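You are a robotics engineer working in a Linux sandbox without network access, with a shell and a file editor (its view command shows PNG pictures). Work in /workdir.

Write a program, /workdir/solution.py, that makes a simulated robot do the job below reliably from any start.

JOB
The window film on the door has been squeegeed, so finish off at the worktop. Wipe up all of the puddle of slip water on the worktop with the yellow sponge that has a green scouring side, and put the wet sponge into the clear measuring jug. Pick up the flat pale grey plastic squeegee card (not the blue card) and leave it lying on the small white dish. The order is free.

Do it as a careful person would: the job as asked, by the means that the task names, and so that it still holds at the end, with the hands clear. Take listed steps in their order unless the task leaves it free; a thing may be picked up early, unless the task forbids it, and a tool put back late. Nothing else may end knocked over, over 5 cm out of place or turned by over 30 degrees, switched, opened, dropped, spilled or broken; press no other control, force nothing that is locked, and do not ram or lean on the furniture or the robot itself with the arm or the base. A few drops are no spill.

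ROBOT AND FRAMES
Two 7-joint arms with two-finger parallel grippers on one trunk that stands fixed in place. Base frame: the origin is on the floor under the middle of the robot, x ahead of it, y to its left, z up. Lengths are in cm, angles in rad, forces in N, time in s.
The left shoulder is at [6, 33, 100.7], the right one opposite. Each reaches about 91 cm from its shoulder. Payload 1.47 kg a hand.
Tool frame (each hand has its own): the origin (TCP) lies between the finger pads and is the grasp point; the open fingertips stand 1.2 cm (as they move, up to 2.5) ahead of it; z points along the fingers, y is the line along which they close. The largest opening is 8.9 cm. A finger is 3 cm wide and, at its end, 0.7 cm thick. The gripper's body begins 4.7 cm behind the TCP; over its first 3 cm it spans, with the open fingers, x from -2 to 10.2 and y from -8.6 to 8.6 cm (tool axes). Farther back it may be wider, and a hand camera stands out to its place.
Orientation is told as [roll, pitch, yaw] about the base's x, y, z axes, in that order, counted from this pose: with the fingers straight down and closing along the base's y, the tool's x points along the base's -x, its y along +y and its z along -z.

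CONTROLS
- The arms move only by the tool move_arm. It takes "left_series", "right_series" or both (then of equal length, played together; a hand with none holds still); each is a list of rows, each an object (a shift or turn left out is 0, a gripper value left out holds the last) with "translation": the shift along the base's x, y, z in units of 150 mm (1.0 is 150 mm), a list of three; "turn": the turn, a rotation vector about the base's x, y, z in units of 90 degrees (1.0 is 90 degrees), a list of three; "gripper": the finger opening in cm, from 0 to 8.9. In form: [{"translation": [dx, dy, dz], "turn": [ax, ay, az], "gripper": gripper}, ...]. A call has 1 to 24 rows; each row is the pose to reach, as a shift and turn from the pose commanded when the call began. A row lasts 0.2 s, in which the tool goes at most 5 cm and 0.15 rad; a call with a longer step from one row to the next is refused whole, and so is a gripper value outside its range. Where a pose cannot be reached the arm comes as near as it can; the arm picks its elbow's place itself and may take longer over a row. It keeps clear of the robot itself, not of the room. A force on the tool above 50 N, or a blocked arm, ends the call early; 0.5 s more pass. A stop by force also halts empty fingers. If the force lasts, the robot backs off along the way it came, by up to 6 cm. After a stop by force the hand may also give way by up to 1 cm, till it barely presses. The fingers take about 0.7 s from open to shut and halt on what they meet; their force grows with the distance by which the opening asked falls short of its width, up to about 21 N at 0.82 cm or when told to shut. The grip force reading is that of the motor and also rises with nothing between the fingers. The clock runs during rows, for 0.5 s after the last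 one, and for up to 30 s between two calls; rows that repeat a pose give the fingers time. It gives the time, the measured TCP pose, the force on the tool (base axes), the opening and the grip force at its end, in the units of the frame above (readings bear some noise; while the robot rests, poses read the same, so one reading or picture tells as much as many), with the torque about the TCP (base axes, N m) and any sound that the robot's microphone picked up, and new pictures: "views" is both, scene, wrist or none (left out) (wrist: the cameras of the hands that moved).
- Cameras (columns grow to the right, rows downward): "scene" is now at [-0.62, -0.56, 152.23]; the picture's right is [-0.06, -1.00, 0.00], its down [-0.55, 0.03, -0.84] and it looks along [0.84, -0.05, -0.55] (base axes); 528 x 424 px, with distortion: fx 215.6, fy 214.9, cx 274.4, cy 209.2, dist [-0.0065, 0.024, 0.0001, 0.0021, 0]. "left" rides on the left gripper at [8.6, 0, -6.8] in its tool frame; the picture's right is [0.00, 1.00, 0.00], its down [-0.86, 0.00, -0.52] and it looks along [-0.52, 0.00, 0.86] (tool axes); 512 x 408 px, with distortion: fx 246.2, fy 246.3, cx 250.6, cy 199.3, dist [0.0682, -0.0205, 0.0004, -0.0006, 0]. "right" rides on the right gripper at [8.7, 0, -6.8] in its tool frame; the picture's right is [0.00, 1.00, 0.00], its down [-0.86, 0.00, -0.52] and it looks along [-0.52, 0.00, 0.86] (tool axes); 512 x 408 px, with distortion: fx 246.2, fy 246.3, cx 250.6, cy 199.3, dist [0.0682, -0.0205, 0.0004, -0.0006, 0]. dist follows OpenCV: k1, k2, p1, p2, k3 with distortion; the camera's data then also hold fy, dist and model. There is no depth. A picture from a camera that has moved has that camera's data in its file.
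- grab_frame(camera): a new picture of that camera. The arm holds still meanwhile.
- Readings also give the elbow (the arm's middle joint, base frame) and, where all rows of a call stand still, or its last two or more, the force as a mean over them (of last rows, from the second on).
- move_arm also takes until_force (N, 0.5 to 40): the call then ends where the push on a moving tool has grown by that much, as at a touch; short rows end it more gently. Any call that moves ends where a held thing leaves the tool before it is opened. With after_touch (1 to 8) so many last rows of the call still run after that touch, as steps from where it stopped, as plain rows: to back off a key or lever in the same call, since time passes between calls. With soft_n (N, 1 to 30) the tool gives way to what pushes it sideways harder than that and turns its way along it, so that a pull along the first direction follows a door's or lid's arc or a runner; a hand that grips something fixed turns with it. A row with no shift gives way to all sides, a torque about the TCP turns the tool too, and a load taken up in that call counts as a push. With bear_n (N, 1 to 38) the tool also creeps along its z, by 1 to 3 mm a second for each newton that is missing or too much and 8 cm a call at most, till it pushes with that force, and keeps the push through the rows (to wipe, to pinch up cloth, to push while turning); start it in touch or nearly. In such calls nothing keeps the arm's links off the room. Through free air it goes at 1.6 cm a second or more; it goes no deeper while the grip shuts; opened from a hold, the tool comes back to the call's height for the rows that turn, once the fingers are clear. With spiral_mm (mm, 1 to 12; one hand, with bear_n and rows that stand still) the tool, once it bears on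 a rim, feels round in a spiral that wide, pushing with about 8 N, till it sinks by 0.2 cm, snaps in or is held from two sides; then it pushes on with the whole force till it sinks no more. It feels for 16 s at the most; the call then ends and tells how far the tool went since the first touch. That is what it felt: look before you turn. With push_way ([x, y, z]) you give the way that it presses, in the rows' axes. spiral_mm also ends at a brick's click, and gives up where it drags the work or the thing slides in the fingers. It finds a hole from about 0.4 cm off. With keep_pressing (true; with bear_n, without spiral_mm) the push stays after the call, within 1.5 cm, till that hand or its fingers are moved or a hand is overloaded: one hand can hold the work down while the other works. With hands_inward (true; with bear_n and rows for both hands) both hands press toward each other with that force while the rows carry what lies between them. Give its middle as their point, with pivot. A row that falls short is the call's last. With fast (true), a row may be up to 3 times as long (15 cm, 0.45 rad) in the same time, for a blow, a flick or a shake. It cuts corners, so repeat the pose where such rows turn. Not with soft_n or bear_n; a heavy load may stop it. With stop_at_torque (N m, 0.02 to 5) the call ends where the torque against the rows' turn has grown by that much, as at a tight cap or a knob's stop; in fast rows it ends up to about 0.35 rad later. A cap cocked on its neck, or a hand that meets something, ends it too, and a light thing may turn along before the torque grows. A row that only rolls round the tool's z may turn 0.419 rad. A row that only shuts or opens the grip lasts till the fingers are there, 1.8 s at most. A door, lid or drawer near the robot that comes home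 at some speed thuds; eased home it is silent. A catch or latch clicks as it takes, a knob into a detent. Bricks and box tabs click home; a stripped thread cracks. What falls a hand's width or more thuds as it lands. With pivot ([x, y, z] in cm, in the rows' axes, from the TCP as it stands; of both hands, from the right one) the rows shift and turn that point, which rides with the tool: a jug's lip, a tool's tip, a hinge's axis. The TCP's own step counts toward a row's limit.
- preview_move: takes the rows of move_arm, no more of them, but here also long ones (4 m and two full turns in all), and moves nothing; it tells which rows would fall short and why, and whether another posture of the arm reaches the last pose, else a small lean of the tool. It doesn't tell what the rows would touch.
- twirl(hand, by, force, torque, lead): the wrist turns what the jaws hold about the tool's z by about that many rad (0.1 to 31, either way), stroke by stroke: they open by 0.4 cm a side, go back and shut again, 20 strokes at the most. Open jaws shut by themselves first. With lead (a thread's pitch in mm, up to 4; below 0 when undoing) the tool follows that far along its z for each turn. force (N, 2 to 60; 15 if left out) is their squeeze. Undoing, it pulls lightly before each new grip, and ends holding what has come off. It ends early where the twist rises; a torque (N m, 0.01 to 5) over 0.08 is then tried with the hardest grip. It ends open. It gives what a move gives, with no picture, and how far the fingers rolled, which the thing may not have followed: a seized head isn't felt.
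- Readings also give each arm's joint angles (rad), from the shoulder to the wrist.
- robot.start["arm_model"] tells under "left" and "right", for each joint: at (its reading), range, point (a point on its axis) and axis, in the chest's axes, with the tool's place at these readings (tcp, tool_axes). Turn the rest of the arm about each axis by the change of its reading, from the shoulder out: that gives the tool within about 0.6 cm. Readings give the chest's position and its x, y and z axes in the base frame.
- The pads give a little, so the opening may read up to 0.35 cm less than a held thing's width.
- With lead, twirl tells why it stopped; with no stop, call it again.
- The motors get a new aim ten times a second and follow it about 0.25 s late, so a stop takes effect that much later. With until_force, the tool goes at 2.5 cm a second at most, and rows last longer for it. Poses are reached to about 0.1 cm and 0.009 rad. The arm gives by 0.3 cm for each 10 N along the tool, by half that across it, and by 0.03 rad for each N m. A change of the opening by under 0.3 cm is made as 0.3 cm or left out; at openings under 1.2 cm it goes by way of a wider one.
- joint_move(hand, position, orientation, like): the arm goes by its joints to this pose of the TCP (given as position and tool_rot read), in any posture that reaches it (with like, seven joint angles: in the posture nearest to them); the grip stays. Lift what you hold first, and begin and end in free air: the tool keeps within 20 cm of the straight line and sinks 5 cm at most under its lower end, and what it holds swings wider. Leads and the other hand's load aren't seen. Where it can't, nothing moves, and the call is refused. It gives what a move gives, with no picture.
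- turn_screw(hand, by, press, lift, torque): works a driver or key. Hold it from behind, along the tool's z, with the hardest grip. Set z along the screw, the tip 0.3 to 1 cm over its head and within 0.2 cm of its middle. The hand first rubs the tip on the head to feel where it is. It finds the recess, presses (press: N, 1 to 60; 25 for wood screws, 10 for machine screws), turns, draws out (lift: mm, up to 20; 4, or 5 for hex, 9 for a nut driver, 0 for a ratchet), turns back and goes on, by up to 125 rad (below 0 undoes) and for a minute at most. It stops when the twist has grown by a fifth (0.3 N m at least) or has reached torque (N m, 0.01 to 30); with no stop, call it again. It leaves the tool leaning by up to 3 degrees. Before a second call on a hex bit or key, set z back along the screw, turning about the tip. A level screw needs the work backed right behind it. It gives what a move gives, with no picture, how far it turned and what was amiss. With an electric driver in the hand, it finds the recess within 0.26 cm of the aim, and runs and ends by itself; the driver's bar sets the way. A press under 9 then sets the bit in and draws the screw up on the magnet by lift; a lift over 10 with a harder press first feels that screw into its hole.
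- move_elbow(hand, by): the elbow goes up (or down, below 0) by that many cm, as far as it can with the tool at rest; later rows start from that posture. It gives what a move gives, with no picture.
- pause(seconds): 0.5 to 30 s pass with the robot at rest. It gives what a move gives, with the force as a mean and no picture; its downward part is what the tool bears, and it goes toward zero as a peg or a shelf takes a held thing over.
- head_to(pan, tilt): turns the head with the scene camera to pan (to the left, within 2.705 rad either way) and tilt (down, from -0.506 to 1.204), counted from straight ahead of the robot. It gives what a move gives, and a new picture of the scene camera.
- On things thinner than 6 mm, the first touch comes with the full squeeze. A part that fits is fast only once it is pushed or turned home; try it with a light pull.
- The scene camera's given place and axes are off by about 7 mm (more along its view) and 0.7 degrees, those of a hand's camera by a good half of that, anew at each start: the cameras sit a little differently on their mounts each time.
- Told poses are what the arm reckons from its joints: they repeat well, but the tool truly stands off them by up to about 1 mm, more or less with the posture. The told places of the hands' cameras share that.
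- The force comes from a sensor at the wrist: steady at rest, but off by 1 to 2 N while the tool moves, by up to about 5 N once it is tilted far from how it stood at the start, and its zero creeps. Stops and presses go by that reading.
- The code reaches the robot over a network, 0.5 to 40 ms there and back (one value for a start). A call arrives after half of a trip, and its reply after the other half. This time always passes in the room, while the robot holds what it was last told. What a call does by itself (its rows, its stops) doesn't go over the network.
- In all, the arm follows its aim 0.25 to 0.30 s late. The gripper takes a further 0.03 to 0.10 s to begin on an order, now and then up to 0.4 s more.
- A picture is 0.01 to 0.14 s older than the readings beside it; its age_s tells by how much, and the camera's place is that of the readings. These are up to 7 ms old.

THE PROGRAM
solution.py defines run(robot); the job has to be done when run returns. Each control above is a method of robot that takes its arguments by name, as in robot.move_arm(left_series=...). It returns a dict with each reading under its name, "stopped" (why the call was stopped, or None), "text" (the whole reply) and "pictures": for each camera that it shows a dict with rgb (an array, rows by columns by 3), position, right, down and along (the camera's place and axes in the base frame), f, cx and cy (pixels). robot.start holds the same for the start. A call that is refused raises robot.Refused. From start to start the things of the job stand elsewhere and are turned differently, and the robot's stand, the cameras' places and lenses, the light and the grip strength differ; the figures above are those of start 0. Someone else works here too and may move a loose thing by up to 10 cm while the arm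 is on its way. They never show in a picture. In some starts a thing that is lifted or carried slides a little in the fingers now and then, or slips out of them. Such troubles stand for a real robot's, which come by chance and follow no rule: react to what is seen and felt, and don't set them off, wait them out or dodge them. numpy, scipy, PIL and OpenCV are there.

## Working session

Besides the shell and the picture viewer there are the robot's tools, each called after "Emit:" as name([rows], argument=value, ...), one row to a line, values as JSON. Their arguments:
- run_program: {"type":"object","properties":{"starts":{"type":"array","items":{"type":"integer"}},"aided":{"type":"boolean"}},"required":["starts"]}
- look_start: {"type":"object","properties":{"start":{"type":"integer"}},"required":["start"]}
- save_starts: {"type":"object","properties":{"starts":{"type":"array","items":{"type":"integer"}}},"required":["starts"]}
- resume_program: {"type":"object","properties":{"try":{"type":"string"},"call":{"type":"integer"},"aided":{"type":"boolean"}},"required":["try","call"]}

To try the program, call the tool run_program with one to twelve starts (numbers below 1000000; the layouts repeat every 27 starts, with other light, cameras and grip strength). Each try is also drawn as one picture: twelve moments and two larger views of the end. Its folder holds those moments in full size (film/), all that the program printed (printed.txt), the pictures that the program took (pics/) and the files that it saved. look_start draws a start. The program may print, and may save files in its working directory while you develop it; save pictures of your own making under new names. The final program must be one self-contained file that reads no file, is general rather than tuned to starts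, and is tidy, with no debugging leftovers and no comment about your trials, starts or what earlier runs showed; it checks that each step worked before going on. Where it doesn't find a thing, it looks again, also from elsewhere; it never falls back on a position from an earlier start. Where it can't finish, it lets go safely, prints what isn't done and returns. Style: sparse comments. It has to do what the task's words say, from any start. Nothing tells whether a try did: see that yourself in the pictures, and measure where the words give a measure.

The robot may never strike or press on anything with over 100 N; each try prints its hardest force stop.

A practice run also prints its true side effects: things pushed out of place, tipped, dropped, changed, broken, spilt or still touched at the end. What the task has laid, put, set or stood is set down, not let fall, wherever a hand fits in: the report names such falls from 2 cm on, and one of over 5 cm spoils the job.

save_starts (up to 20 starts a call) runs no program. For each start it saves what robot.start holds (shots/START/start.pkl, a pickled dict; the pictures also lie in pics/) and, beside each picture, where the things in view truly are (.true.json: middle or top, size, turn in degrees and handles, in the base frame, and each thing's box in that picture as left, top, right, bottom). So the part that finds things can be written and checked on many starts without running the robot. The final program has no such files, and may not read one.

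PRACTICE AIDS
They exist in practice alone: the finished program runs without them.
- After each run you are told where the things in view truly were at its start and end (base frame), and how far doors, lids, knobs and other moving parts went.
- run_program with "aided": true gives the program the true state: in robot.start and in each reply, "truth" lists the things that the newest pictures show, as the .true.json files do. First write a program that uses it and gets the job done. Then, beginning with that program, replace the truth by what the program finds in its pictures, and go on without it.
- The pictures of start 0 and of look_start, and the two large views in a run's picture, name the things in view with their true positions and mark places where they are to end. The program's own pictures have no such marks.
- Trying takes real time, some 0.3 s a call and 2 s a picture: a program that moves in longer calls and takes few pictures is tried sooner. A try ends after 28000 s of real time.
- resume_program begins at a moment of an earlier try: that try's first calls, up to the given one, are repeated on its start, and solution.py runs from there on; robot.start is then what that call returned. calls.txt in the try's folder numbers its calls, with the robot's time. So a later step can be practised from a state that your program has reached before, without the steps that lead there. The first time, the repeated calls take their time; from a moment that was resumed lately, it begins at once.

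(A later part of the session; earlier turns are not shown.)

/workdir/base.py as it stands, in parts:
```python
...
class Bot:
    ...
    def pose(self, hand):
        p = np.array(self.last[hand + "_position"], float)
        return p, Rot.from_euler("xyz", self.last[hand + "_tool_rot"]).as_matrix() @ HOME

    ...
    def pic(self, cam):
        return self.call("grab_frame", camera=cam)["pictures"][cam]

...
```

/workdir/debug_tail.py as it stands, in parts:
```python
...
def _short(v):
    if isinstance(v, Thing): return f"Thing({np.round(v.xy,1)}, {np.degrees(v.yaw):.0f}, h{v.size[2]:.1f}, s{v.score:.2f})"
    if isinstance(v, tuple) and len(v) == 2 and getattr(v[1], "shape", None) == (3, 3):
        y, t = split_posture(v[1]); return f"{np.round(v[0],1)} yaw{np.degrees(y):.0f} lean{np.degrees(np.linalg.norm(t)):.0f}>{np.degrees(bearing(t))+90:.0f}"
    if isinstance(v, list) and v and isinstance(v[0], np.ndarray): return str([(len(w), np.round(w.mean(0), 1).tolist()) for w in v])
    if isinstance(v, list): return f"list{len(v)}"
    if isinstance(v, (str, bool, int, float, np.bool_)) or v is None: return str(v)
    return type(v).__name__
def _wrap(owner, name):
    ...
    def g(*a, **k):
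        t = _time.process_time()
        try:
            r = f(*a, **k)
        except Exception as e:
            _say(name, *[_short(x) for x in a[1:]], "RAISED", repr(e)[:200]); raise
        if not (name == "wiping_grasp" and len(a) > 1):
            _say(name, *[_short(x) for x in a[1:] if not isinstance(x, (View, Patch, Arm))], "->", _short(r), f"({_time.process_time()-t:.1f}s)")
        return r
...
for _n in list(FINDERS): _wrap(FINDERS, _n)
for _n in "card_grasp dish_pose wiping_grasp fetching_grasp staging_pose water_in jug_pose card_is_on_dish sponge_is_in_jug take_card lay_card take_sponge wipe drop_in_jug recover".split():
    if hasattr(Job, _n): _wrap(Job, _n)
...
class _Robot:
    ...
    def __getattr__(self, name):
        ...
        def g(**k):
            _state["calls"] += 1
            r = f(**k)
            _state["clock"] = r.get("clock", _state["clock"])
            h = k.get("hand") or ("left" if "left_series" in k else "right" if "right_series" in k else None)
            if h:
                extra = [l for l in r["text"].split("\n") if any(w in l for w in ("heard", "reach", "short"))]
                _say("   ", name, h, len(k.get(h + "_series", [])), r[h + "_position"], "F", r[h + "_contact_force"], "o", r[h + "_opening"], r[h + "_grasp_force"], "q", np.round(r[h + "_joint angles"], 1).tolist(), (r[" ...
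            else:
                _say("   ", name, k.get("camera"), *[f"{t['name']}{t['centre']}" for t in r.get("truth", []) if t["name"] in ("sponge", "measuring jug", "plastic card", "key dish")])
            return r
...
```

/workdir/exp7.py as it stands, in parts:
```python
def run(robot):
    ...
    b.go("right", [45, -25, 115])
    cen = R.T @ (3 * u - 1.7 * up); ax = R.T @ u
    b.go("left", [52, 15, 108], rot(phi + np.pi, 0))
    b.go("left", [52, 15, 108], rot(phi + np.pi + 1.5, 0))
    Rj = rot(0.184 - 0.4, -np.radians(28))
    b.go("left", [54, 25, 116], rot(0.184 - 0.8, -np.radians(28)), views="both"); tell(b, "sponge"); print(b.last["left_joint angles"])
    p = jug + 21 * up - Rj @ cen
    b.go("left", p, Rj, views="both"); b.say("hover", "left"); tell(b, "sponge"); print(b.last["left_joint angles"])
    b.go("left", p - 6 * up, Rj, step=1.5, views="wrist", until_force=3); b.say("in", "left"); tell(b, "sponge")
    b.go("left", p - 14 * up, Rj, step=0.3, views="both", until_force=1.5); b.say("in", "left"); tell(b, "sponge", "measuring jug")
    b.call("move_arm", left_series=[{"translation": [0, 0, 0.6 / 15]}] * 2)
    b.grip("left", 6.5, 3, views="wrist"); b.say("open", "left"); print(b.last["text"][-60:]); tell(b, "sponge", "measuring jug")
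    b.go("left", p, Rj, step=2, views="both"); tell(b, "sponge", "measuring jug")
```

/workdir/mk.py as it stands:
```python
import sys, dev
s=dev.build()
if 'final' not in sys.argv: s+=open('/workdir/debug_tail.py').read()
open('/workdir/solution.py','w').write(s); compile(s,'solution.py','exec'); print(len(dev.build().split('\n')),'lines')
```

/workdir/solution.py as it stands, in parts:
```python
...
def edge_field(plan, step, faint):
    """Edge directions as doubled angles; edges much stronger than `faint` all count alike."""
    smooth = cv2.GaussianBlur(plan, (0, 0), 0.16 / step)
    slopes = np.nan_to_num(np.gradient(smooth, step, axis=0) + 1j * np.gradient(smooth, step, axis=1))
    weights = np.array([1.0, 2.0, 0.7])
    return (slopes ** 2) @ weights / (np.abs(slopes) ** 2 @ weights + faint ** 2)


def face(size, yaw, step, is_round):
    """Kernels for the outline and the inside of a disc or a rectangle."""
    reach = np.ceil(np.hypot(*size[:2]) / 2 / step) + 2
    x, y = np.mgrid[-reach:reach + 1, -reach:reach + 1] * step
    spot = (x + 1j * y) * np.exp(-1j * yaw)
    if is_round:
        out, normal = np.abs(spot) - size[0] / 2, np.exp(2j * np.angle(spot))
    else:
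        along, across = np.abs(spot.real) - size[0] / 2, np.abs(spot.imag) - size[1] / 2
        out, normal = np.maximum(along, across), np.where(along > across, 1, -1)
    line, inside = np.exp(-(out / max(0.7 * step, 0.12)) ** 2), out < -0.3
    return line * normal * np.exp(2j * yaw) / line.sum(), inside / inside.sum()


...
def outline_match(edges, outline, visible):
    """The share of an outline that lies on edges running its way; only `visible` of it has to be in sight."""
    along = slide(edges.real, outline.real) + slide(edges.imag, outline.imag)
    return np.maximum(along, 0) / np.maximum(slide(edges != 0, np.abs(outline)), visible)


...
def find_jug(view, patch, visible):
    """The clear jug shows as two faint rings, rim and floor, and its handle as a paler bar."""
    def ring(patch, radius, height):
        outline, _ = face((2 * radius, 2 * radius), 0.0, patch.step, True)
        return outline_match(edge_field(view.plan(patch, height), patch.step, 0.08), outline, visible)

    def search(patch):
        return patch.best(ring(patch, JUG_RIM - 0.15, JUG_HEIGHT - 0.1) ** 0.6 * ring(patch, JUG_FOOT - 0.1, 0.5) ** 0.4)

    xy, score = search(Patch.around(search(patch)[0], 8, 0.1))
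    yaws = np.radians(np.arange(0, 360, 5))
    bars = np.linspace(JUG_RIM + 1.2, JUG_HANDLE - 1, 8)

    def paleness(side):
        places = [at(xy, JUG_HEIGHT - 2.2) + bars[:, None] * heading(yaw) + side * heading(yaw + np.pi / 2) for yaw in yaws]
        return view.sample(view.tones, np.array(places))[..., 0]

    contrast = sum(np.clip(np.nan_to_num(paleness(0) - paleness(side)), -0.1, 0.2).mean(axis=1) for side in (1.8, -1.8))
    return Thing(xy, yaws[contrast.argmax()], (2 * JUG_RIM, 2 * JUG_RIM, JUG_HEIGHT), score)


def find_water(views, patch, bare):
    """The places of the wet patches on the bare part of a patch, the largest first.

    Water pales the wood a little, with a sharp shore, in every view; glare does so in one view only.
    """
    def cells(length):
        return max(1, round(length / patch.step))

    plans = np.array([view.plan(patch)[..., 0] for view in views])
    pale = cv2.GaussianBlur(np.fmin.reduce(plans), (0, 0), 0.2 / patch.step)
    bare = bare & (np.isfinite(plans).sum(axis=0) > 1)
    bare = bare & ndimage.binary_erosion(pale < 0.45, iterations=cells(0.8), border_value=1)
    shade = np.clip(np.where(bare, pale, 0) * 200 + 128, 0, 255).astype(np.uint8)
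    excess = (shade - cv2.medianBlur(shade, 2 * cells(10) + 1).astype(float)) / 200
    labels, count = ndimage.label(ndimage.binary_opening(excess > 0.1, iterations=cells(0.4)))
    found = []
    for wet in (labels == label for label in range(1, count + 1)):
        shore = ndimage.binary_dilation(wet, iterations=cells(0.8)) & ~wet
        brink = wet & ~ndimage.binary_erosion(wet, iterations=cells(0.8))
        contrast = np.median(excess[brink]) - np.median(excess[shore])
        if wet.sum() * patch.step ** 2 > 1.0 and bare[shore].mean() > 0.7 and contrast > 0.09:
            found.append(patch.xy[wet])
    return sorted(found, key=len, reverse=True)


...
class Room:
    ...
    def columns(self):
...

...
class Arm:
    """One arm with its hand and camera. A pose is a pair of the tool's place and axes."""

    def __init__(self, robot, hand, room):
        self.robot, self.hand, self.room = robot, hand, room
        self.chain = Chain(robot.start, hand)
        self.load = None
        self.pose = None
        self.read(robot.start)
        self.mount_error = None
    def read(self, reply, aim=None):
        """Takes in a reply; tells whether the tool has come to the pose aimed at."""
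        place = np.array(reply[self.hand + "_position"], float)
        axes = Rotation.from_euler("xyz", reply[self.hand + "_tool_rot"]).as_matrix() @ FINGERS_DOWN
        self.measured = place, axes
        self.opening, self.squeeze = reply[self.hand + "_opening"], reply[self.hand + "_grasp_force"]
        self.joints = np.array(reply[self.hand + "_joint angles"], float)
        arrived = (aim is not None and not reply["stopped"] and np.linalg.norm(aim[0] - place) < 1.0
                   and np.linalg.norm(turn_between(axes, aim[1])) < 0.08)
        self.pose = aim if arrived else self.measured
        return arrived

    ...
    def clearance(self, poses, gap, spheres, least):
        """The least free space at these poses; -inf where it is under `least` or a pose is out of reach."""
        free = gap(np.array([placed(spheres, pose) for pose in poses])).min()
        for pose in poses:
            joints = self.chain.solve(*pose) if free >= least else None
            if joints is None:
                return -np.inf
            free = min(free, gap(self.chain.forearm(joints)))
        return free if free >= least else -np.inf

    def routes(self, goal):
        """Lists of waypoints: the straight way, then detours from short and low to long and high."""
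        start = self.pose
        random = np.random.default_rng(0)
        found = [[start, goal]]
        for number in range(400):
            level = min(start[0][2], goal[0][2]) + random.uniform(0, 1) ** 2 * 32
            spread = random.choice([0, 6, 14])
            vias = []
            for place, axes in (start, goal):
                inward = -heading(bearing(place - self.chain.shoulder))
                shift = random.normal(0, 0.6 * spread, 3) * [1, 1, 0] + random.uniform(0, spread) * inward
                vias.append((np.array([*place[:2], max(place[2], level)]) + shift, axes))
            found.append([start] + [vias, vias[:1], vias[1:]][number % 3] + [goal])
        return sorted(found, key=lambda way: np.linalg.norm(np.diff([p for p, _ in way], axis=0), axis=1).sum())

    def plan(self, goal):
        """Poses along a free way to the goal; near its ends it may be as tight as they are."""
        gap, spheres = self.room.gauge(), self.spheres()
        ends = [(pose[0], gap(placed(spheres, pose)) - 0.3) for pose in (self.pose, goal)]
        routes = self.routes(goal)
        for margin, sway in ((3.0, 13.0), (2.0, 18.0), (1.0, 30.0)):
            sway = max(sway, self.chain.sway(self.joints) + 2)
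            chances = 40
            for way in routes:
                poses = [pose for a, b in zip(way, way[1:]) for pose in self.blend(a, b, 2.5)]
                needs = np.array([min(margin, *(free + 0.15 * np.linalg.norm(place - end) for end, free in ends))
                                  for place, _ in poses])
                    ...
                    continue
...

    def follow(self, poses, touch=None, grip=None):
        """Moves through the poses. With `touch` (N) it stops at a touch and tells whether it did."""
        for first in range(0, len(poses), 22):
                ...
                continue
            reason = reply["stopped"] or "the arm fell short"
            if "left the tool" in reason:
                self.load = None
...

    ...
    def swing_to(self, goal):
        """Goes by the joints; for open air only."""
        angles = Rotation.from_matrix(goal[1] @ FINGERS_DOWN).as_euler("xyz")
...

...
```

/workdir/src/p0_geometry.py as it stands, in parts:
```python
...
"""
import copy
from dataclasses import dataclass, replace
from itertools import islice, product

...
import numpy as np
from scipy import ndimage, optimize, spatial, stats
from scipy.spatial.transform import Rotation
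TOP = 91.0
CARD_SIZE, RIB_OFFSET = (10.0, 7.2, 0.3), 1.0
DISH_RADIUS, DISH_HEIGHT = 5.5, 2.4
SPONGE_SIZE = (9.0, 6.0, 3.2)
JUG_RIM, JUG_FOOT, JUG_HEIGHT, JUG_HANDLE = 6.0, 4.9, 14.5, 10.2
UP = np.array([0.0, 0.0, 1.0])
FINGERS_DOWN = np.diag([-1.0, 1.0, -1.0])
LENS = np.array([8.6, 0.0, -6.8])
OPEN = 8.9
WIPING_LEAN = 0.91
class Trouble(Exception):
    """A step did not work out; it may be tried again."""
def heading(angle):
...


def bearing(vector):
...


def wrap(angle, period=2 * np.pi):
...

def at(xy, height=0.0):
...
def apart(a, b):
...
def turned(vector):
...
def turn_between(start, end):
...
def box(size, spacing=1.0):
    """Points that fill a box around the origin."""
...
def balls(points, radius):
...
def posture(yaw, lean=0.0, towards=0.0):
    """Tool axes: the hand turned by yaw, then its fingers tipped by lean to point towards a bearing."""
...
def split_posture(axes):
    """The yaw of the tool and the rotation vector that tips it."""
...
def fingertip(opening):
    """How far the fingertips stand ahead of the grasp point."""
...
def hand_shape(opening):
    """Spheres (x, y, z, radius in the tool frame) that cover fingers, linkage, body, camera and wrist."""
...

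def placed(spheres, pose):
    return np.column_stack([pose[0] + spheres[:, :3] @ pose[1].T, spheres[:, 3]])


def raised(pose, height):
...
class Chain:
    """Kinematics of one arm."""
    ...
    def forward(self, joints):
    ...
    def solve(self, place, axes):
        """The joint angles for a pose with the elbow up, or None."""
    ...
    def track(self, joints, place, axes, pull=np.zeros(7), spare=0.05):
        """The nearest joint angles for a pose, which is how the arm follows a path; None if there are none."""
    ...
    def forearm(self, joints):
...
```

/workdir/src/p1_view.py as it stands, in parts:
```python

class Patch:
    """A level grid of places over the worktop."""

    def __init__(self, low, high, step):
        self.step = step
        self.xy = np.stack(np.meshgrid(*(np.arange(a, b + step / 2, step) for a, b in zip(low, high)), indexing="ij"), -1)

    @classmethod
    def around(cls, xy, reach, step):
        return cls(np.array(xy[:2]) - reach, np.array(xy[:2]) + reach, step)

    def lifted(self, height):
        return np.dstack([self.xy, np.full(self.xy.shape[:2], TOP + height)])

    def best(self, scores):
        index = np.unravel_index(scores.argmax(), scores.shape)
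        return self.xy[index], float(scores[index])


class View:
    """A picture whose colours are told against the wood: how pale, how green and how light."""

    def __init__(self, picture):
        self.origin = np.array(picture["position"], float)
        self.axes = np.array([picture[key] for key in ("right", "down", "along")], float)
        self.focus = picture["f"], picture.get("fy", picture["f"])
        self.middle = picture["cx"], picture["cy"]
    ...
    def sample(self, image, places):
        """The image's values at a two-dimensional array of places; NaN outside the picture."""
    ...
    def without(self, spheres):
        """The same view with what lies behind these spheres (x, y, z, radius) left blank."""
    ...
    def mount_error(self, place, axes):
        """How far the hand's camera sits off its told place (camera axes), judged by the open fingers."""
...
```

```bash
cd /workdir && cp -r src src_v1 && python3 - <<'E'
import re
p='src/p0_geometry.py'; s=open(p).read()
s=s.replace("from scipy import ndimage, optimize, spatial, stats","from scipy import ndimage, spatial, stats")
s=s.replace("from itertools import islice, product","from itertools import product")
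s=s.replace('''def placed(spheres, pose):''','''def placed(spheres, pose):''')
open(p,'w').write(s)

p='src/p1_view.py'; s=open(p).read()
old=s[s.index("class Patch"):s.index("class View")]
new='''

class Patch:
    """A level grid of places over the worktop, of which the allowed ones are searched."""

    def __init__(self, low, high, step):
        sides = [np.arange(a, b + step / 2, step) for a, b in zip(low, high)]
        self.step = step
        self.xy = np.stack(np.meshgrid(*sides, indexing="ij"), -1)
        self.allowed = np.ones(self.xy.shape[:2], bool)

    @classmethod
    def around(cls, xy, reach, step, margin=0.0):
        patch = cls(xy - reach - margin, xy + reach + margin, step)
        patch.allowed = np.linalg.norm(patch.xy - xy, axis=-1) <= reach
        return patch

    def lifted(self, height):
        return np.dstack([self.xy, np.full(self.xy.shape[:2], TOP + height)])

    def best(self, scores):
        index = np.unravel_index(np.where(self.allowed, scores, -1).argmax(), scores.shape)
        return self.xy[index], float(scores[index])


'''
s=s.replace(old,new.lstrip("\n"))
open(p,'w').write(s)
E
head -8 src/p1_view.py
cat > src/p2_find.py <<'E'


@dataclass
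class Thing:
    """Where a thing lies: the middle of its underside, and its yaw along its long side or the jug's handle."""
    xy: np.ndarray
    yaw: float
    size: tuple
    score: float = 0.0
    lift: float = 0.0
    tilt: tuple = (0.0, 0.0, 0.0)

    def place(self, points):
        return at(self.xy, self.lift) + points @ (turned(self.tilt) @ turned(self.yaw * UP)).T

    def body(self, inset=0.0):
        return self.place(box(np.maximum(np.array(self.size) - 2 * inset, 0)) + self.size[2] / 2 * UP)


def best(things):
    return max(things, key=lambda thing: thing.score)


def between(values, low, high):
    return (values > low) & (values < high)


def is_grey(tones):
    return between(tones[..., 0], 0.5, 1.05) & (np.abs(tones[..., 1]) < 0.13) & (tones[..., 2] > -0.3)


def is_white(tones):
    return is_grey(tones) & (tones[..., 2] > -0.1)


def is_sponge(tones):
    return (tones[..., 1] > 0.17) & (tones[..., 0] < 0.45 + 2 * tones[..., 1])


def edge_field(plan, step, faint):
    """Edge directions as doubled angles; edges much stronger than `faint` all count alike."""
    smooth = cv2.GaussianBlur(plan, (0, 0), 0.16 / step)
    slopes = np.nan_to_num(np.gradient(smooth, step, axis=0) + 1j * np.gradient(smooth, step, axis=1))
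    weights = np.array([1.0, 2.0, 0.7])
    return (slopes ** 2) @ weights / (np.abs(slopes) ** 2 @ weights + faint ** 2)


def face(size, yaw, step, is_round):
    """Kernels for the outline and the inside of a disc or a rectangle."""
    reach = np.ceil(np.hypot(*size[:2]) / 2 / step) + 2
    x, y = np.mgrid[-reach:reach + 1, -reach:reach + 1] * step
    spot = (x + 1j * y) * np.exp(-1j * yaw)
    if is_round:
        out, normal = np.abs(spot) - size[0] / 2, np.exp(2j * np.angle(spot))
    else:
        along, across = np.abs(spot.real) - size[0] / 2, np.abs(spot.imag) - size[1] / 2
        out, normal = np.maximum(along, across), np.where(along > across, 1, -1)
    line, inside = np.exp(-(out / max(0.7 * step, 0.12)) ** 2), out < -0.3
    return line * normal * np.exp(2j * yaw) / line.sum(), inside / inside.sum()


def slide(image, kernel):
    return cv2.filter2D(image.astype(np.float32), -1, kernel.astype(np.float32), borderType=cv2.BORDER_CONSTANT)


def outline_match(edges, outline, visible):
    """The share of an outline that lies on edges running its way; only `visible` of it has to be in sight."""
    along = slide(edges.real, outline.real) + slide(edges.imag, outline.imag)
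    return np.maximum(along, 0) / np.maximum(slide(edges != 0, np.abs(outline)), visible)


def find_face(view, patch, visible, size, colour, lift=0.0, is_round=False):
    """The best place for a thing with a level top face of this size and colour."""
    def search(patch, yaws):
        plan = view.plan(patch, lift + size[2])
        edges, paint, seen = edge_field(plan, patch.step, 0.15), colour(plan), np.isfinite(plan[..., 0])
        found = []
        for yaw in [0.0] if is_round else yaws:
            outline, inside = face(size, yaw, patch.step, is_round)
            filled = slide(paint, inside) / np.maximum(slide(seen, inside), visible ** 3)
            xy, score = patch.best(outline_match(edges, outline, visible) * filled)
            found.append(Thing(xy, yaw, size, score, lift))
        return best(found)

    rough = search(patch, np.radians(np.arange(0, 180, 7.5)))
    return search(Patch.around(rough.xy, 1.0, 0.1, margin=7), rough.yaw + np.radians(np.arange(-6, 7, 1.5)))


def find_dish(view, patch, visible):
    return find_face(view, patch, visible, (2 * DISH_RADIUS, 2 * DISH_RADIUS, DISH_HEIGHT - 0.1), is_white, is_round=True)


def fit_askew(view, card):
    return card


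def find_card(view, patch, visible):
    """The card on the worktop, on the dish or askew between them, its yaw turned so that the rib lies to its left."""
    card = best(find_face(view, patch, visible, CARD_SIZE, is_grey, lift) for lift in (0.0, DISH_HEIGHT))
    if card.score < 0.8:
        card = best([card, fit_askew(view, card)])

    def relief(side):
        along, across = np.meshgrid(np.r_[-4.4:-3.3:0.2, 3.4:4.5:0.2], side * RIB_OFFSET + np.linspace(-0.8, 0.8, 17))
        light = view.sample(view.tones, card.place(np.dstack([along, across, np.full(along.shape, 0.5)])))[..., 2]
        return np.abs(np.diff(np.median(np.nan_to_num(light), axis=1), 2)).sum()

    return card if relief(1) > relief(-1) else replace(card, yaw=card.yaw + np.pi)


def find_sponge(view, patch, visible):
    length, width, height = SPONGE_SIZE
    flat = find_face(view, patch, visible, SPONGE_SIZE, is_sponge)
    if flat.score > 0.8:
        return flat
    return best([flat] + [find_face(view, patch, visible, size, is_sponge)
                          for size in ((length, height, width), (width, height, length))])


def find_jug(view, patch, visible):
    """The clear jug shows as two faint rings, rim and floor, and its handle as a paler bar."""
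    def ring(patch, radius, height):
        outline, _ = face((2 * radius, 2 * radius), 0.0, patch.step, True)
        return outline_match(edge_field(view.plan(patch, height), patch.step, 0.08), outline, visible)

    def search(patch):
        rim, floor = ring(patch, JUG_RIM - 0.15, JUG_HEIGHT - 0.1), ring(patch, JUG_FOOT - 0.1, 0.5)
        return patch.best(rim ** 0.6 * np.maximum(floor, 1 - visible) ** 0.4)

    xy, score = search(Patch.around(search(patch)[0], 1.0, 0.1, margin=7))
    yaws = np.radians(np.arange(0, 360, 5))
    bar = np.linspace([JUG_RIM + 1.2, 0, JUG_HEIGHT - 2.2], [JUG_HANDLE - 1, 0, JUG_HEIGHT - 2.2], 8)

    def paleness(side):
        places = [at(xy) + (bar + [0, side, 0]) @ turned(yaw * UP).T for yaw in yaws]
        return view.sample(view.tones, np.array(places))[..., 0]

    contrast = sum(np.clip(np.nan_to_num(paleness(0) - paleness(side)), -0.1, 0.2) for side in (1.8, -1.8))
    return Thing(xy, yaws[contrast.mean(axis=1).argmax()], (2 * JUG_RIM, 2 * JUG_RIM, JUG_HEIGHT), score)


def find_water(views, patch, bare):
    """The places of the wet patches on the bare part of a patch, the largest first.

    Water pales the wood a little, with a sharp shore, in every view; glare does so in one view only.
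    """
    def cells(length):
        return max(1, round(length / patch.step))

    plans = np.array([view.plan(patch)[..., 0] for view in views])
    pale = cv2.GaussianBlur(np.fmin.reduce(plans), (0, 0), 0.2 / patch.step)
    bare = bare & (np.isfinite(plans).sum(axis=0) > 1)
    bare = bare & ndimage.binary_erosion(pale < 0.45, iterations=cells(0.8), border_value=1)
    shade = np.clip(np.where(bare, pale, 0) * 200 + 128, 0, 255).astype(np.uint8)
    excess = (shade - cv2.medianBlur(shade, 2 * cells(10) + 1).astype(float)) / 200
    labels, count = ndimage.label(ndimage.binary_opening(excess > 0.1, iterations=cells(0.4)))
    found = []
    for wet in (labels == label for label in range(1, count + 1)):
        shore = ndimage.binary_dilation(wet, iterations=cells(0.8)) & ~wet
        brink = wet & ~ndimage.binary_erosion(wet, iterations=cells(0.8))
        contrast = np.median(excess[brink]) - np.median(excess[shore])
        if wet.sum() * patch.step ** 2 > 1.0 and bare[shore].mean() > 0.7 and contrast > 0.09:
            found.append(patch.xy[wet])
    return sorted(found, key=len, reverse=True)


FINDERS = {"card": find_card, "dish": find_dish, "sponge": find_sponge, "jug": find_jug}
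E
cat > src/p3_room.py <<'E'


class Room:
    """What stands on the worktop: the things of the job by their shapes, the rest as columns."""
    LEVELS = np.arange(0.75, 34, 1.5)

    def __init__(self):
        self.patch = Patch((33, -78), (108, 84), 1.5)
        self.solid = np.ones((len(self.LEVELS),) + self.patch.xy.shape[:2], bool)
        self.things = {}
        self.edge = None

    def carve(self, view):
        """Whatever lies in front of bare wood or flat cloth is free."""
        pale, green = view.tones[..., 0], view.tones[..., 1]
        flat = ((pale < 0.36) & (np.abs(green) < 0.12)) | ((pale > 1.15) & between(green, 0.1, 0.3))
        flat = ndimage.binary_erosion(flat).astype(np.float32)
        for solid, level in zip(self.solid, self.LEVELS):
            solid &= ~(view.sample(flat, self.patch.lifted(level)) > 0.9)

    def find_edge(self, views):
        patch = Patch((33, -50), (62, 50), 0.5)
        wood = np.any([view.plan(patch)[..., 0] < 0.3 for view in views], axis=0)
        first = patch.xy[ndimage.binary_opening(wood, iterations=2).argmax(axis=0), 0, 0]
        self.edge = stats.siegelslopes(first, patch.xy[0, :, 1])[:2]

    def inland(self, xy):
        return xy[..., 0] - np.polyval(self.edge, xy[..., 1])

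    def note(self, name, thing):
        self.things[name] = thing
        distance = spatial.cKDTree(self.shape(name)[:, :2]).query(self.patch.xy)[0]
        self.solid[:, distance < 2.0] = False

    def shape(self, name):
        thing = self.things[name]
        if name == "jug":
            wall = [np.linspace(JUG_FOOT * heading(angle), JUG_RIM * heading(angle) + JUG_HEIGHT * UP, 20)
                    for angle in np.arange(0, 2 * np.pi, 0.1)]
            handle = box((JUG_HANDLE - JUG_RIM, 2.0, 10.0)) + [(JUG_HANDLE + JUG_RIM) / 2, 0, 8.0]
            spout = box((1.0, 2.0, 1.0)) + [-JUG_RIM - 0.7, 0, JUG_HEIGHT - 0.5]
            return thing.place(np.vstack(wall + [handle, spout]))
        points = thing.body()
        if name == "dish":
            return points[np.linalg.norm(points[:, :2] - thing.xy, axis=1) <= DISH_RADIUS + 0.1]
        return points

    def water(self, views, patch):
        """The wet patches that the views show on the bare worktop."""
        bare = self.inland(patch.xy) > 1.0
        for name in self.things:
            views = [view.without(balls(self.shape(name), 0.8)) for view in views]
        if "jug" in self.things:
            bare &= np.linalg.norm(patch.xy - self.things["jug"].xy, axis=-1) > JUG_RIM + 1
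        return find_water(views, patch, bare)

    def gauge(self, ignore=()):
        """A function that tells the free space around spheres (x, y, z, radius), the worktop counting less."""
        standing = np.logical_and.accumulate(self.solid) & (self.inland(self.patch.xy) > 2.0)
        standing = ndimage.binary_dilation(ndimage.binary_opening(standing, np.ones((1, 2, 2))))
        tall = self.LEVELS > 18
        standing[tall] = ndimage.binary_dilation(standing[tall], np.ones((1, 3, 3)))
        cloud = [self.patch.lifted(level + 0.5)[here] for level, here in zip(self.LEVELS, standing)]
        tree = spatial.cKDTree(np.vstack(cloud + [self.shape(name) for name in self.things if name not in ignore]))

        def gap(spheres):
            around = tree.query(spheres[..., :3], distance_upper_bound=16)[0]
            return (np.minimum(around, spheres[..., 2] - TOP + 2.5) - spheres[..., 3]).min(axis=-1)
        return gap
E
cat > src/p4_arm.py <<'E'


@dataclass
class Load:
    """A held thing, its spheres in the tool frame, and the tool axes with which it lies level."""
    name: str
    thing: Thing
    spheres: np.ndarray
    level: np.ndarray

    def pose(self, place, axes):
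        """The pose of the tool that brings the thing's middle to a place."""
        return place - axes @ self.spheres[:, :3].mean(axis=0), axes

    def middle(self, pose):
        return placed(self.spheres, pose)[:, :3].mean(axis=0)


class Arm:
    """One arm with its hand and camera. A pose is a pair of the tool's place and axes."""

    def __init__(self, robot, hand, room):
        self.robot, self.hand, self.room = robot, hand, room
        self.chain = Chain(robot.start, hand)
        self.side = np.sign(self.chain.shoulder[1])
        self.station = at((50, 28.5 * self.side), 38), posture(np.pi - 0.1 * self.side, 0.75, -0.1 * self.side)
        self.load = None
        self.mount_error = None
        self.read(robot.start)

    def read(self, reply, aim=None):
        """Takes in a reply; tells whether the tool has come to the pose aimed at."""
        place = np.array(reply[self.hand + "_position"], float)
        axes = Rotation.from_euler("xyz", reply[self.hand + "_tool_rot"]).as_matrix() @ FINGERS_DOWN
        self.measured = place, axes
        self.opening, self.squeeze = reply[self.hand + "_opening"], reply[self.hand + "_grasp_force"]
        self.joints = np.array(reply[self.hand + "_joint angles"], float)
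        arrived = (aim is not None and not reply["stopped"] and np.linalg.norm(aim[0] - place) < 1.0
                   and np.linalg.norm(turn_between(axes, aim[1])) < 0.08)
        self.pose = aim if arrived else self.measured
        return arrived

    def outward(self, xy):
        return bearing(at(xy) - self.chain.shoulder)

    def spheres(self, opening=None):
        hand = hand_shape(self.opening if opening is None else opening)
        return hand if self.load is None else np.vstack([hand, self.load.spheres])

    def hold(self, name):
        """Moves a thing from the room's map into the hand."""
        thing = self.room.things.pop(name)
        spheres = balls((thing.body(0.5) - self.pose[0]) @ self.pose[1], 0.5)
        self.load = Load(name, thing, spheres, turned(thing.tilt).T @ self.pose[1])

    def drop_load(self):
        """Puts the held thing back on the room's map, under the hand."""
        self.room.things[self.load.name] = replace(self.load.thing, xy=self.load.middle(self.pose)[:2])
        self.load = None

    def view(self, picture):
        view = View(picture)
        if self.mount_error is None:
            self.mount_error = view.mount_error(*self.measured)
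        view.origin = view.origin + self.mount_error @ view.axes
        self.room.carve(view)
        return view

    def look(self):
        view = self.view(self.robot.grab_frame(camera=self.hand)["pictures"][self.hand])
        return view.without(placed(self.spheres(), self.measured))

    def look_pose(self, xy, height, swing=0.0):
        """A free pose from which the camera sees a place from above, past what the hand holds; or None."""
        gap = self.room.gauge()
        towards = self.outward(xy) + swing
        ahead, asides = (0.1, (0,)) if self.load is None else (0.25, (-16 * self.side, 16 * self.side))
        for above, lean, aside in product((height, height + 8), (0.6, 0.75, 0.9, 1.05), asides):
            axes = posture(towards + np.pi, lean, towards)
            eye = at(xy, above) + turned(towards * UP) @ [-above * np.tan(lean - 0.54 + ahead), aside, 0]
            pose = eye - axes @ LENS, axes
            over_worktop = self.load is None or self.room.inland(self.load.middle(pose)) > 5
            if over_worktop and self.clearance([pose], gap, self.spheres(), 3.5) > 0:
                return pose
        return None

    def twist(self, pose):
        """The turn of the wrist away from where the camera faces outward, and that bearing."""
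        outward = self.outward(pose[0] - 25 * pose[1][:, 2])
        return wrap(split_posture(pose[1])[0] - outward - np.pi), outward

    def blend(self, start, end, step):
        """Poses on the straight way between two, turning the way round that the wrist allows."""
        (yaw, tip), (_, last_tip) = split_posture(start[1]), split_posture(end[1])
        swing = sum(self.twist(end)) - sum(self.twist(start))
        count = max(np.linalg.norm(end[0] - start[0]) / step, np.hypot(swing, np.linalg.norm(last_tip - tip)) / 0.12)
        return [(start[0] + t * (end[0] - start[0]), turned(tip + t * (last_tip - tip)) @ posture(yaw + t * swing))
                for t in np.linspace(0, 1, int(count) + 2)[1:]]

    def clearance(self, poses, gap, spheres, least):
        """The least free space at these poses; -inf where it is under `least` or a pose is out of reach."""
        free = gap(np.array([placed(spheres, pose) for pose in poses])).min()
        for pose in poses:
            joints = self.chain.solve(*pose) if free >= least else None
            if joints is None:
                return -np.inf
            free = min(free, gap(self.chain.forearm(joints)))
        return free if free >= least else -np.inf

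    def routes(self, goal):
        """Lists of waypoints: the straight way, then detours from short and low to long and high."""
        start = self.pose
        random = np.random.default_rng(0)
        found = [[start, goal]]
        for number in range(400):
            level = min(start[0][2], goal[0][2]) + random.uniform(0, 1) ** 2 * 32
            spread = random.choice([0, 6, 14])
            vias = []
            for place, axes in (start, goal):
                inward = -heading(self.outward(place))
                shift = random.normal(0, 0.6 * spread, 3) * [1, 1, 0] + random.uniform(0, spread) * inward
                vias.append((np.array([*place[:2], max(place[2], level)]) + shift, axes))
            found.append([start] + [vias, vias[:1], vias[1:]][number % 3] + [goal])
        if self.load is not None:
            found = [way for way in found if all(self.room.inland(self.load.middle(via)) > 5 for via in way[1:-1])]
        return sorted(found, key=lambda way: np.linalg.norm(np.diff([p for p, _ in way], axis=0), axis=1).sum())

    def can_follow(self, poses, needs, gap, sway):
        joints = self.joints
        for pose, need in zip(poses, needs):
            joints = self.chain.track(joints, *pose)
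            if joints is None or gap(self.chain.forearm(joints)) < min(need, 1.5) or self.chain.sway(joints) > sway:
                return False
        return True

    def plan(self, goal):
        """Poses along a free way to the goal; near its ends it may be as tight as they are."""
        gap, spheres = self.room.gauge(), self.spheres()
        ends = [(pose[0], gap(placed(spheres, pose)) - 0.3) for pose in (self.pose, goal)]
        routes = self.routes(goal)
        for margin, sway, chances in ((3.0, 13.0, 40), (2.0, 18.0, 40), (1.0, 30.0, len(routes))):
            for way in routes:
                poses = [pose for a, b in zip(way, way[1:]) for pose in self.blend(a, b, 2.5)]
                needs = np.array([min(margin, *(free + 0.15 * np.linalg.norm(place - end) for end, free in ends))
                                  for place, _ in poses])
                if (gap(np.array([placed(spheres, pose) for pose in poses])) < needs).any():
                    continue
                if self.can_follow(poses, needs, gap, max(sway, self.chain.sway(self.joints) + 2)):
                    return poses
                chances -= 1
                if chances == 0:
                    break
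        raise Trouble("there is no free way")

    def follow(self, poses, touch=None, grip=None):
        """Moves through the poses. With `touch` (N) it stops at a touch and tells whether it did."""
        for first in range(0, len(poses), 22):
            part = poses[first:first + 22]
            rows = [{"translation": ((place - self.pose[0]) / 15).tolist(),
                     "turn": (turn_between(self.pose[1], axes) / (np.pi / 2)).tolist()}
                    for place, axes in part + part[-1:]]
            if grip is not None:
                rows[0]["gripper"] = float(grip)
            guard = {} if touch is None else {"until_force": touch}
            reply = self.robot.move_arm(**{self.hand + "_series": rows}, **guard)
            arrived, reason = self.read(reply, part[-1]), reply["stopped"] or "the arm fell short"
            if self.load is not None and ("left the tool" in reason or self.opening < 0.3):
                self.drop_load()
                raise Trouble("the held thing slipped out")
            if not arrived and touch is not None and "force" in reason:
                return True
            if not arrived:
                raise Trouble(reason)
        return False

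    def straight(self, goal, step=1.5, **options):
        return self.follow(self.blend(self.pose, goal, step), **options)

    def rise(self, height, step=1.0):
        """Goes up, and a little inward where the arm would be stretched."""
        place, axes = self.pose
        goals = [(place + height * (UP - back * heading(self.outward(place))), axes) for back in (0.0, 0.4, 0.8)]
        self.straight(next((goal for goal in goals if self.chain.track(self.joints, *goal) is not None), goals[0]), step)

    def travel(self, goal):
        self.follow(self.plan(goal))
        natural = self.chain.solve(*goal)
        if natural is not None and self.chain.sway(self.joints) > 7:
            rise = self.chain.forward(natural)[2][3, 2] - self.chain.forward(self.joints)[2][3, 2]
            if rise > 0.5:
                self.read(self.robot.move_elbow(hand=self.hand, by=float(rise)), goal)

    def swing_to_station(self):
        """Goes by the joints; for open air only."""
        place, axes = self.station
        angles = Rotation.from_matrix(axes @ FINGERS_DOWN).as_euler("xyz")
        self.read(self.robot.joint_move(hand=self.hand, position=place.tolist(), orientation=angles.tolist(),
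                                        like=self.chain.solve(place, axes).tolist()), self.station)

    def retire(self):
        self.travel(self.station)
        if abs(self.joints[2]) > 0.8:
            self.swing_to_station()

    def grip(self, opening):
        self.read(self.robot.move_arm(**{self.hand + "_series": [{"gripper": float(opening)}] * 3}), self.pose)

    def release(self, opening):
        self.drop_load()
        self.grip(opening)
E
cat > src/p5_job.py <<'E'


class Job:
    def __init__(self, robot):
        self.robot = robot
        self.room = Room()
        self.things = self.room.things
        self.left, self.right = Arm(robot, "left", self.room), Arm(robot, "right", self.room)
        self.views = []
        self.puddle = None
        self.water = []

    # Finding and handling things

    def survey(self):
        latest = {}
        for arm in (self.left, self.right):
            arm.swing_to_station()
            latest[arm.hand] = arm.look()
            self.views += [latest[arm.hand], arm.view(self.robot.start["pictures"][arm.hand])]
        self.room.find_edge(latest.values())
        for name, hand in (("sponge", "left"), ("jug", "left"), ("card", "right"), ("dish", "right")):
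            self.sight(name, latest[hand])
        return True

    def sight(self, name, view, near=False, visible=0.85):
        """Tells whether the view shows the thing, and notes where."""
        if near:
            patch = Patch.around(self.things[name].xy, 11.5, 0.25, margin=7)
        else:
            patch = Patch((42, -72), (98, 66), 0.3) if name in ("card", "dish") else Patch((42, -36), (98, 70), 0.25)
        patch.allowed &= self.room.inland(patch.xy) > 0
        thing = FINDERS[name](view, patch, visible)
        if thing.score > 0.55:
            self.room.note(name, thing)
        return thing.score > 0.55

    def locate(self, name, arm):
        """Looks at a thing from above: first where it was last seen, then all along the worktop."""
        looks = [(self.things[name].xy, swing) for swing in (0.0, 0.6, -0.6)] if name in self.things else []
        looks += [((x, arm.side * y), 0.0) for x, y in ((66, 25), (62, 0), (66, 48), (82, 25), (82, 48), (66, -15))]
        for xy, swing in looks:
            pose = arm.look_pose(xy, 38, swing)
            if pose is not None:
                arm.travel(pose)
                view = arm.look()
                if self.sight(name, view):
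                    return view
        raise Trouble(f"the {name} is not to be seen")

    def approach(self, name, arm, choose, hover):
        """Hovers over the pose that `choose` gives for a thing, until a last look shows that it has not moved."""
        for _ in range(5):
            before, pose = self.things[name], choose()
            if pose is None:
                return None
            arm.travel(raised(pose, hover))
            if not self.sight(name, arm.look(), near=True, visible=0.7 if arm.load is None else 0.35):
                self.locate(name, arm)
                continue
            if arm.load is not None:
                self.things[name].yaw = before.yaw
            final = choose() if apart(before.xy, self.things[name].xy) < 1.2 else None
            if final and apart(pose[0], final[0]) < 2.5 and np.linalg.norm(turn_between(pose[1], final[1])) < 0.15:
                arm.straight(raised(final, hover))
                return final
        raise Trouble(f"the hand does not line up with the {name}")

    def set_down(self, arm, pose):
        """Stands the held thing on the worktop."""
        arm.travel(raised(pose, 2.0))
        arm.straight(raised(pose, -0.2), step=0.2, touch=2.5)
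        arm.release(min(arm.opening + 4.2, OPEN))
        arm.rise(5.0)
        arm.grip(OPEN)

    def free_spots(self, xy):
        """Dry places on the worktop, the nearest first."""
        spots = Patch((50, -56), (72, 46), 3.0).xy.reshape(-1, 2)
        spots = spots[self.room.inland(spots) > 7.5]
        for wet in self.water:
            spots = spots[spatial.cKDTree(wet).query(spots)[0] > 6]
        return sorted(spots, key=lambda spot: apart(spot, xy))

    def lay_aside(self, arm):
        gap, load = self.room.gauge(), arm.load
        for least, xy in product((2.0, 0.5), self.free_spots(load.middle(arm.pose))):
            turn = arm.outward(xy) - arm.outward(load.thing.xy)
            pose = load.pose(at(xy, load.thing.size[2] / 2), turned(turn * UP) @ load.level)
            if arm.clearance([raised(pose, 0.5), raised(pose, 3)], gap, arm.spheres(OPEN), least) > 0:
                return self.set_down(arm, pose)
        raise Trouble(f"there is no free spot for the {load.name}")

    # The card

    def card_grasp(self):
        arm, card = self.right, self.things["card"]
        gap = self.room.gauge(ignore=("card", "dish"))
        rib = card.place(np.array([0, RIB_OFFSET, CARD_SIZE[2]]))
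        for lean in (0.0, 0.1, 0.2, 0.3):
            choices = [turned(card.tilt) @ posture(yaw, lean, arm.outward(rib)) for yaw in (card.yaw, card.yaw + np.pi)]
            poses = [(rib - fingertip(3.4) * axes[:, 2], axes) for axes in choices]
            for pose in sorted(poses, key=lambda pose: abs(arm.twist(pose)[0])):
                if arm.clearance([pose, raised(pose, 4.5)], gap, hand_shape(3.4), 0.5) > 0:
                    return pose
        raise Trouble("the card cannot be reached")

    def take_card(self):
        arm = self.right
        grasp = self.approach("card", arm, self.card_grasp, 4.5)
        arm.straight(raised(grasp, 3.0), step=0.4, grip=3.4)
        if arm.straight(raised(grasp, 1.2), step=0.5, touch=4):
            raise Trouble("the fingers met something on their way down")
        if not arm.straight(raised(grasp, -0.8), step=0.1, touch=2):
            raise Trouble("the fingers did not touch the card")
        arm.grip(0)
        if not 0.4 < arm.opening < 1.5:
            raise Trouble("the fingers missed the card's rib")
        arm.hold("card")
        arm.rise(3.0, step=0.6)

    def dish_pose(self):
        """The pose in which the held card lies on the dish."""
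        arm, dish = self.right, self.things["dish"]
        gap = self.room.gauge(ignore=("dish",))
        hinge = heading(arm.outward(dish.xy) - np.pi / 2)
        for lean, turn in product((0.0, 0.1, 0.2, 0.3, 0.4), (0.0, 0.6, -0.6, 1.4, -1.4)):
            axes = turned(lean * hinge) @ turned(turn * UP) @ arm.load.level
            pose = arm.load.pose(at(dish.xy, DISH_HEIGHT + CARD_SIZE[2] / 2 + 4 * lean), axes)
            if abs(arm.twist(pose)[0]) < 2.4 and arm.clearance([pose, raised(pose, 2.5)], gap, arm.spheres(), 0.5) > 0:
                return pose
        raise Trouble("the dish cannot be reached")

    def lay_card(self):
        arm = self.right
        pose = self.approach("dish", arm, self.dish_pose, 2.5)
        if not arm.straight(raised(pose, -1.8), step=0.12, touch=2):
            raise Trouble("the dish was not felt under the card")
        arm.release(2.5)
        arm.rise(4.0)
        arm.grip(OPEN)

    def card_is_on_dish(self):
        view = self.locate("card", self.right)
        card = self.things["card"]
        if not self.sight("dish", view):
            uncovered = view.without(balls(card.body(0.5), 0.7))
            if "dish" not in self.things or not self.sight("dish", uncovered, near=True, visible=0.35):
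                self.locate("dish", self.right)
        return card.lift > 1.2 and np.linalg.norm(card.tilt) < 0.2 and apart(card.xy, self.things["dish"].xy) < 1.8

    def card_step(self):
        if self.right.load is None:
            if self.card_is_on_dish():
                return True
            self.take_card()
        self.lay_card()
        return False

    # The sponge

    def end_grasp(self, sponge, gap, least):
        """A grasp by the near end with the hand lying back, so that the sponge can go into the jug end first."""
        arm, (length, _, height) = self.left, sponge.size
        swing = wrap(sponge.yaw - arm.outward(sponge.xy), np.pi)
        yaw = arm.outward(sponge.xy) + swing
        place = at(sponge.xy, 1.7 + height / 2) - (length / 2 - 1.5) * heading(yaw)
        pose = place, posture(yaw + np.pi, WIPING_LEAN, yaw)
        fits = abs(swing) < 0.45 and arm.clearance([pose, raised(pose, 5)], gap, hand_shape(OPEN), least) > 0
        return pose if fits else None

    def wiping_grasp(self):
        return self.end_grasp(self.things["sponge"], self.room.gauge(ignore=("sponge",)), 1.5)

    def fetching_grasp(self):
        """Any grasp across the sponge's middle, as upright as reach and room allow."""
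        arm, sponge = self.left, self.things["sponge"]
        gap = self.room.gauge(ignore=("sponge",))
        wide = hand_shape(OPEN)
        sweep = np.vstack([hand_shape(sponge.size[1] - 1.2), wide])
        pitches, rolls = (0, 0.3, -0.3, 0.6, -0.6, 0.85, -0.85), (0, 0.15, -0.15, 0.3, -0.3)
        choices = []
        for flip, pitch, roll, skew in product((0.0, np.pi), pitches, rolls, (0, 0.3, -0.3)):
            yaw = sponge.yaw + flip + skew
            axes = turned(roll * heading(yaw)) @ posture(yaw + np.pi, pitch, yaw)
            lowest = (sweep[:, :3] @ axes[2] - sweep[:, 3]).min()
            pose = at(sponge.xy - 1.5 * axes[:2, 2], max(0.5 - lowest, sponge.size[2] - 1.5)), axes
            choices.append((abs(pitch) + 3 * abs(roll) + 3 * abs(skew) + 0.2 * abs(arm.twist(pose)[0]), pose))
        for least, (_, pose) in product((2.0, 0.7), sorted(choices, key=lambda choice: choice[0])):
            if abs(arm.twist(pose)[0]) < 2.6 and arm.clearance([pose, raised(pose, 4.5)], gap, wide, least) > 0:
                return pose
        raise Trouble("the sponge cannot be reached")

    def close_on_sponge(self, grasp):
        arm = self.left
        if arm.straight(grasp, step=0.6, touch=4):
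            raise Trouble("the fingers met something on their way down")
        arm.grip(0.77 * self.things["sponge"].size[1])
        if arm.squeeze < 1.5:
            raise Trouble("the fingers missed the sponge")
        arm.hold("sponge")
        arm.rise(2.0, step=0.7)

    def staging_pose(self):
        """The pose that sets the held sponge down where it can be taken by its end."""
        arm, load = self.left, self.left.load
        gap, spheres = self.room.gauge(), arm.spheres(OPEN)
        for least, xy, swing in product((3.0, 1.8), self.free_spots(load.thing.xy), (0.0, 0.3, -0.3)):
            yaw = arm.outward(xy) + swing
            if self.end_grasp(Thing(xy, yaw, load.thing.size), gap, least) is None:
                continue
            short = wrap(yaw - bearing(load.level[:, 1]) - np.pi / 2, np.pi)
            for turn in (short, short - np.sign(short) * np.pi):
                pose = load.pose(at(xy, load.thing.size[2] / 2), turned(turn * UP) @ load.level)
                if abs(arm.twist(pose)[0]) < 2.6 and arm.clearance([raised(pose, 1), raised(pose, 6)], gap, spheres, least) > 0:
                    return pose
        raise Trouble("there is no free spot for the sponge")

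    def take_sponge(self):
        arm = self.left
        for _ in range(3):
            self.locate("sponge", arm)
            grasp = self.approach("sponge", arm, self.wiping_grasp, 5.0)
            if grasp is not None:
                return self.close_on_sponge(grasp)
            self.close_on_sponge(self.approach("sponge", arm, self.fetching_grasp, 4.5))
            self.set_down(arm, self.staging_pose())
        raise Trouble("the sponge could not be brought into place")

    # The puddle

    def find_puddle(self):
        """Searches the views so far, then looks along the worktop."""
        patch = Patch((42, -45), (96, 64), 0.25)
        for arm, y in ((None, 0), (self.right, 0), (self.left, 0), (self.right, -25), (self.left, 25)):
            pose = arm and arm.look_pose((68, y), 32)
            if pose:
                arm.travel(pose)
                self.views.append(arm.look())
                arm.retire()
            self.water = [wet for wet in self.room.water(self.views, patch)[:1] if len(wet) * patch.step ** 2 > 15]
            if self.water:
                self.puddle = self.water[0].mean(axis=0)
                return True
        raise Trouble("the puddle is not to be seen")

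    def wiping_pose(self, place, yaw):
        return self.left.load.pose(place, posture(yaw + np.pi, WIPING_LEAN, yaw))

    def strokes(self, wet):
        """Poses that take the sponge to and fro over a wet patch, from the side with the most room."""
        arm, (length, _, height) = self.left, self.left.load.thing.size
        gap, centre = self.room.gauge(), at(wet.mean(axis=0), height / 2)
        choices = []
        for swing in (0.0, 0.2, -0.2, 0.4, -0.4, 0.6, -0.6):
            yaw = arm.outward(centre) + swing
            frame = turned(yaw * UP)
            along, across = ((wet - centre[:2]) @ frame[:2, :2]).T
            near, far = min(along.min() + length / 4, -1.5), max(along.max() - length / 4, 1.5)
            right, left = min(across.min() + 0.5, -2.5), max(across.max() - 0.5, 2.5)
            corners = [(near, left), (near, right), (0, right), (0, left), (far, left), (far, right), (0, right), (0, left)]
            poses = [self.wiping_pose(centre + frame @ [*corner, 0], yaw) for corner in corners]
            free = arm.clearance([raised(pose, 0.5) for pose in poses], gap, arm.spheres(), 0.0)
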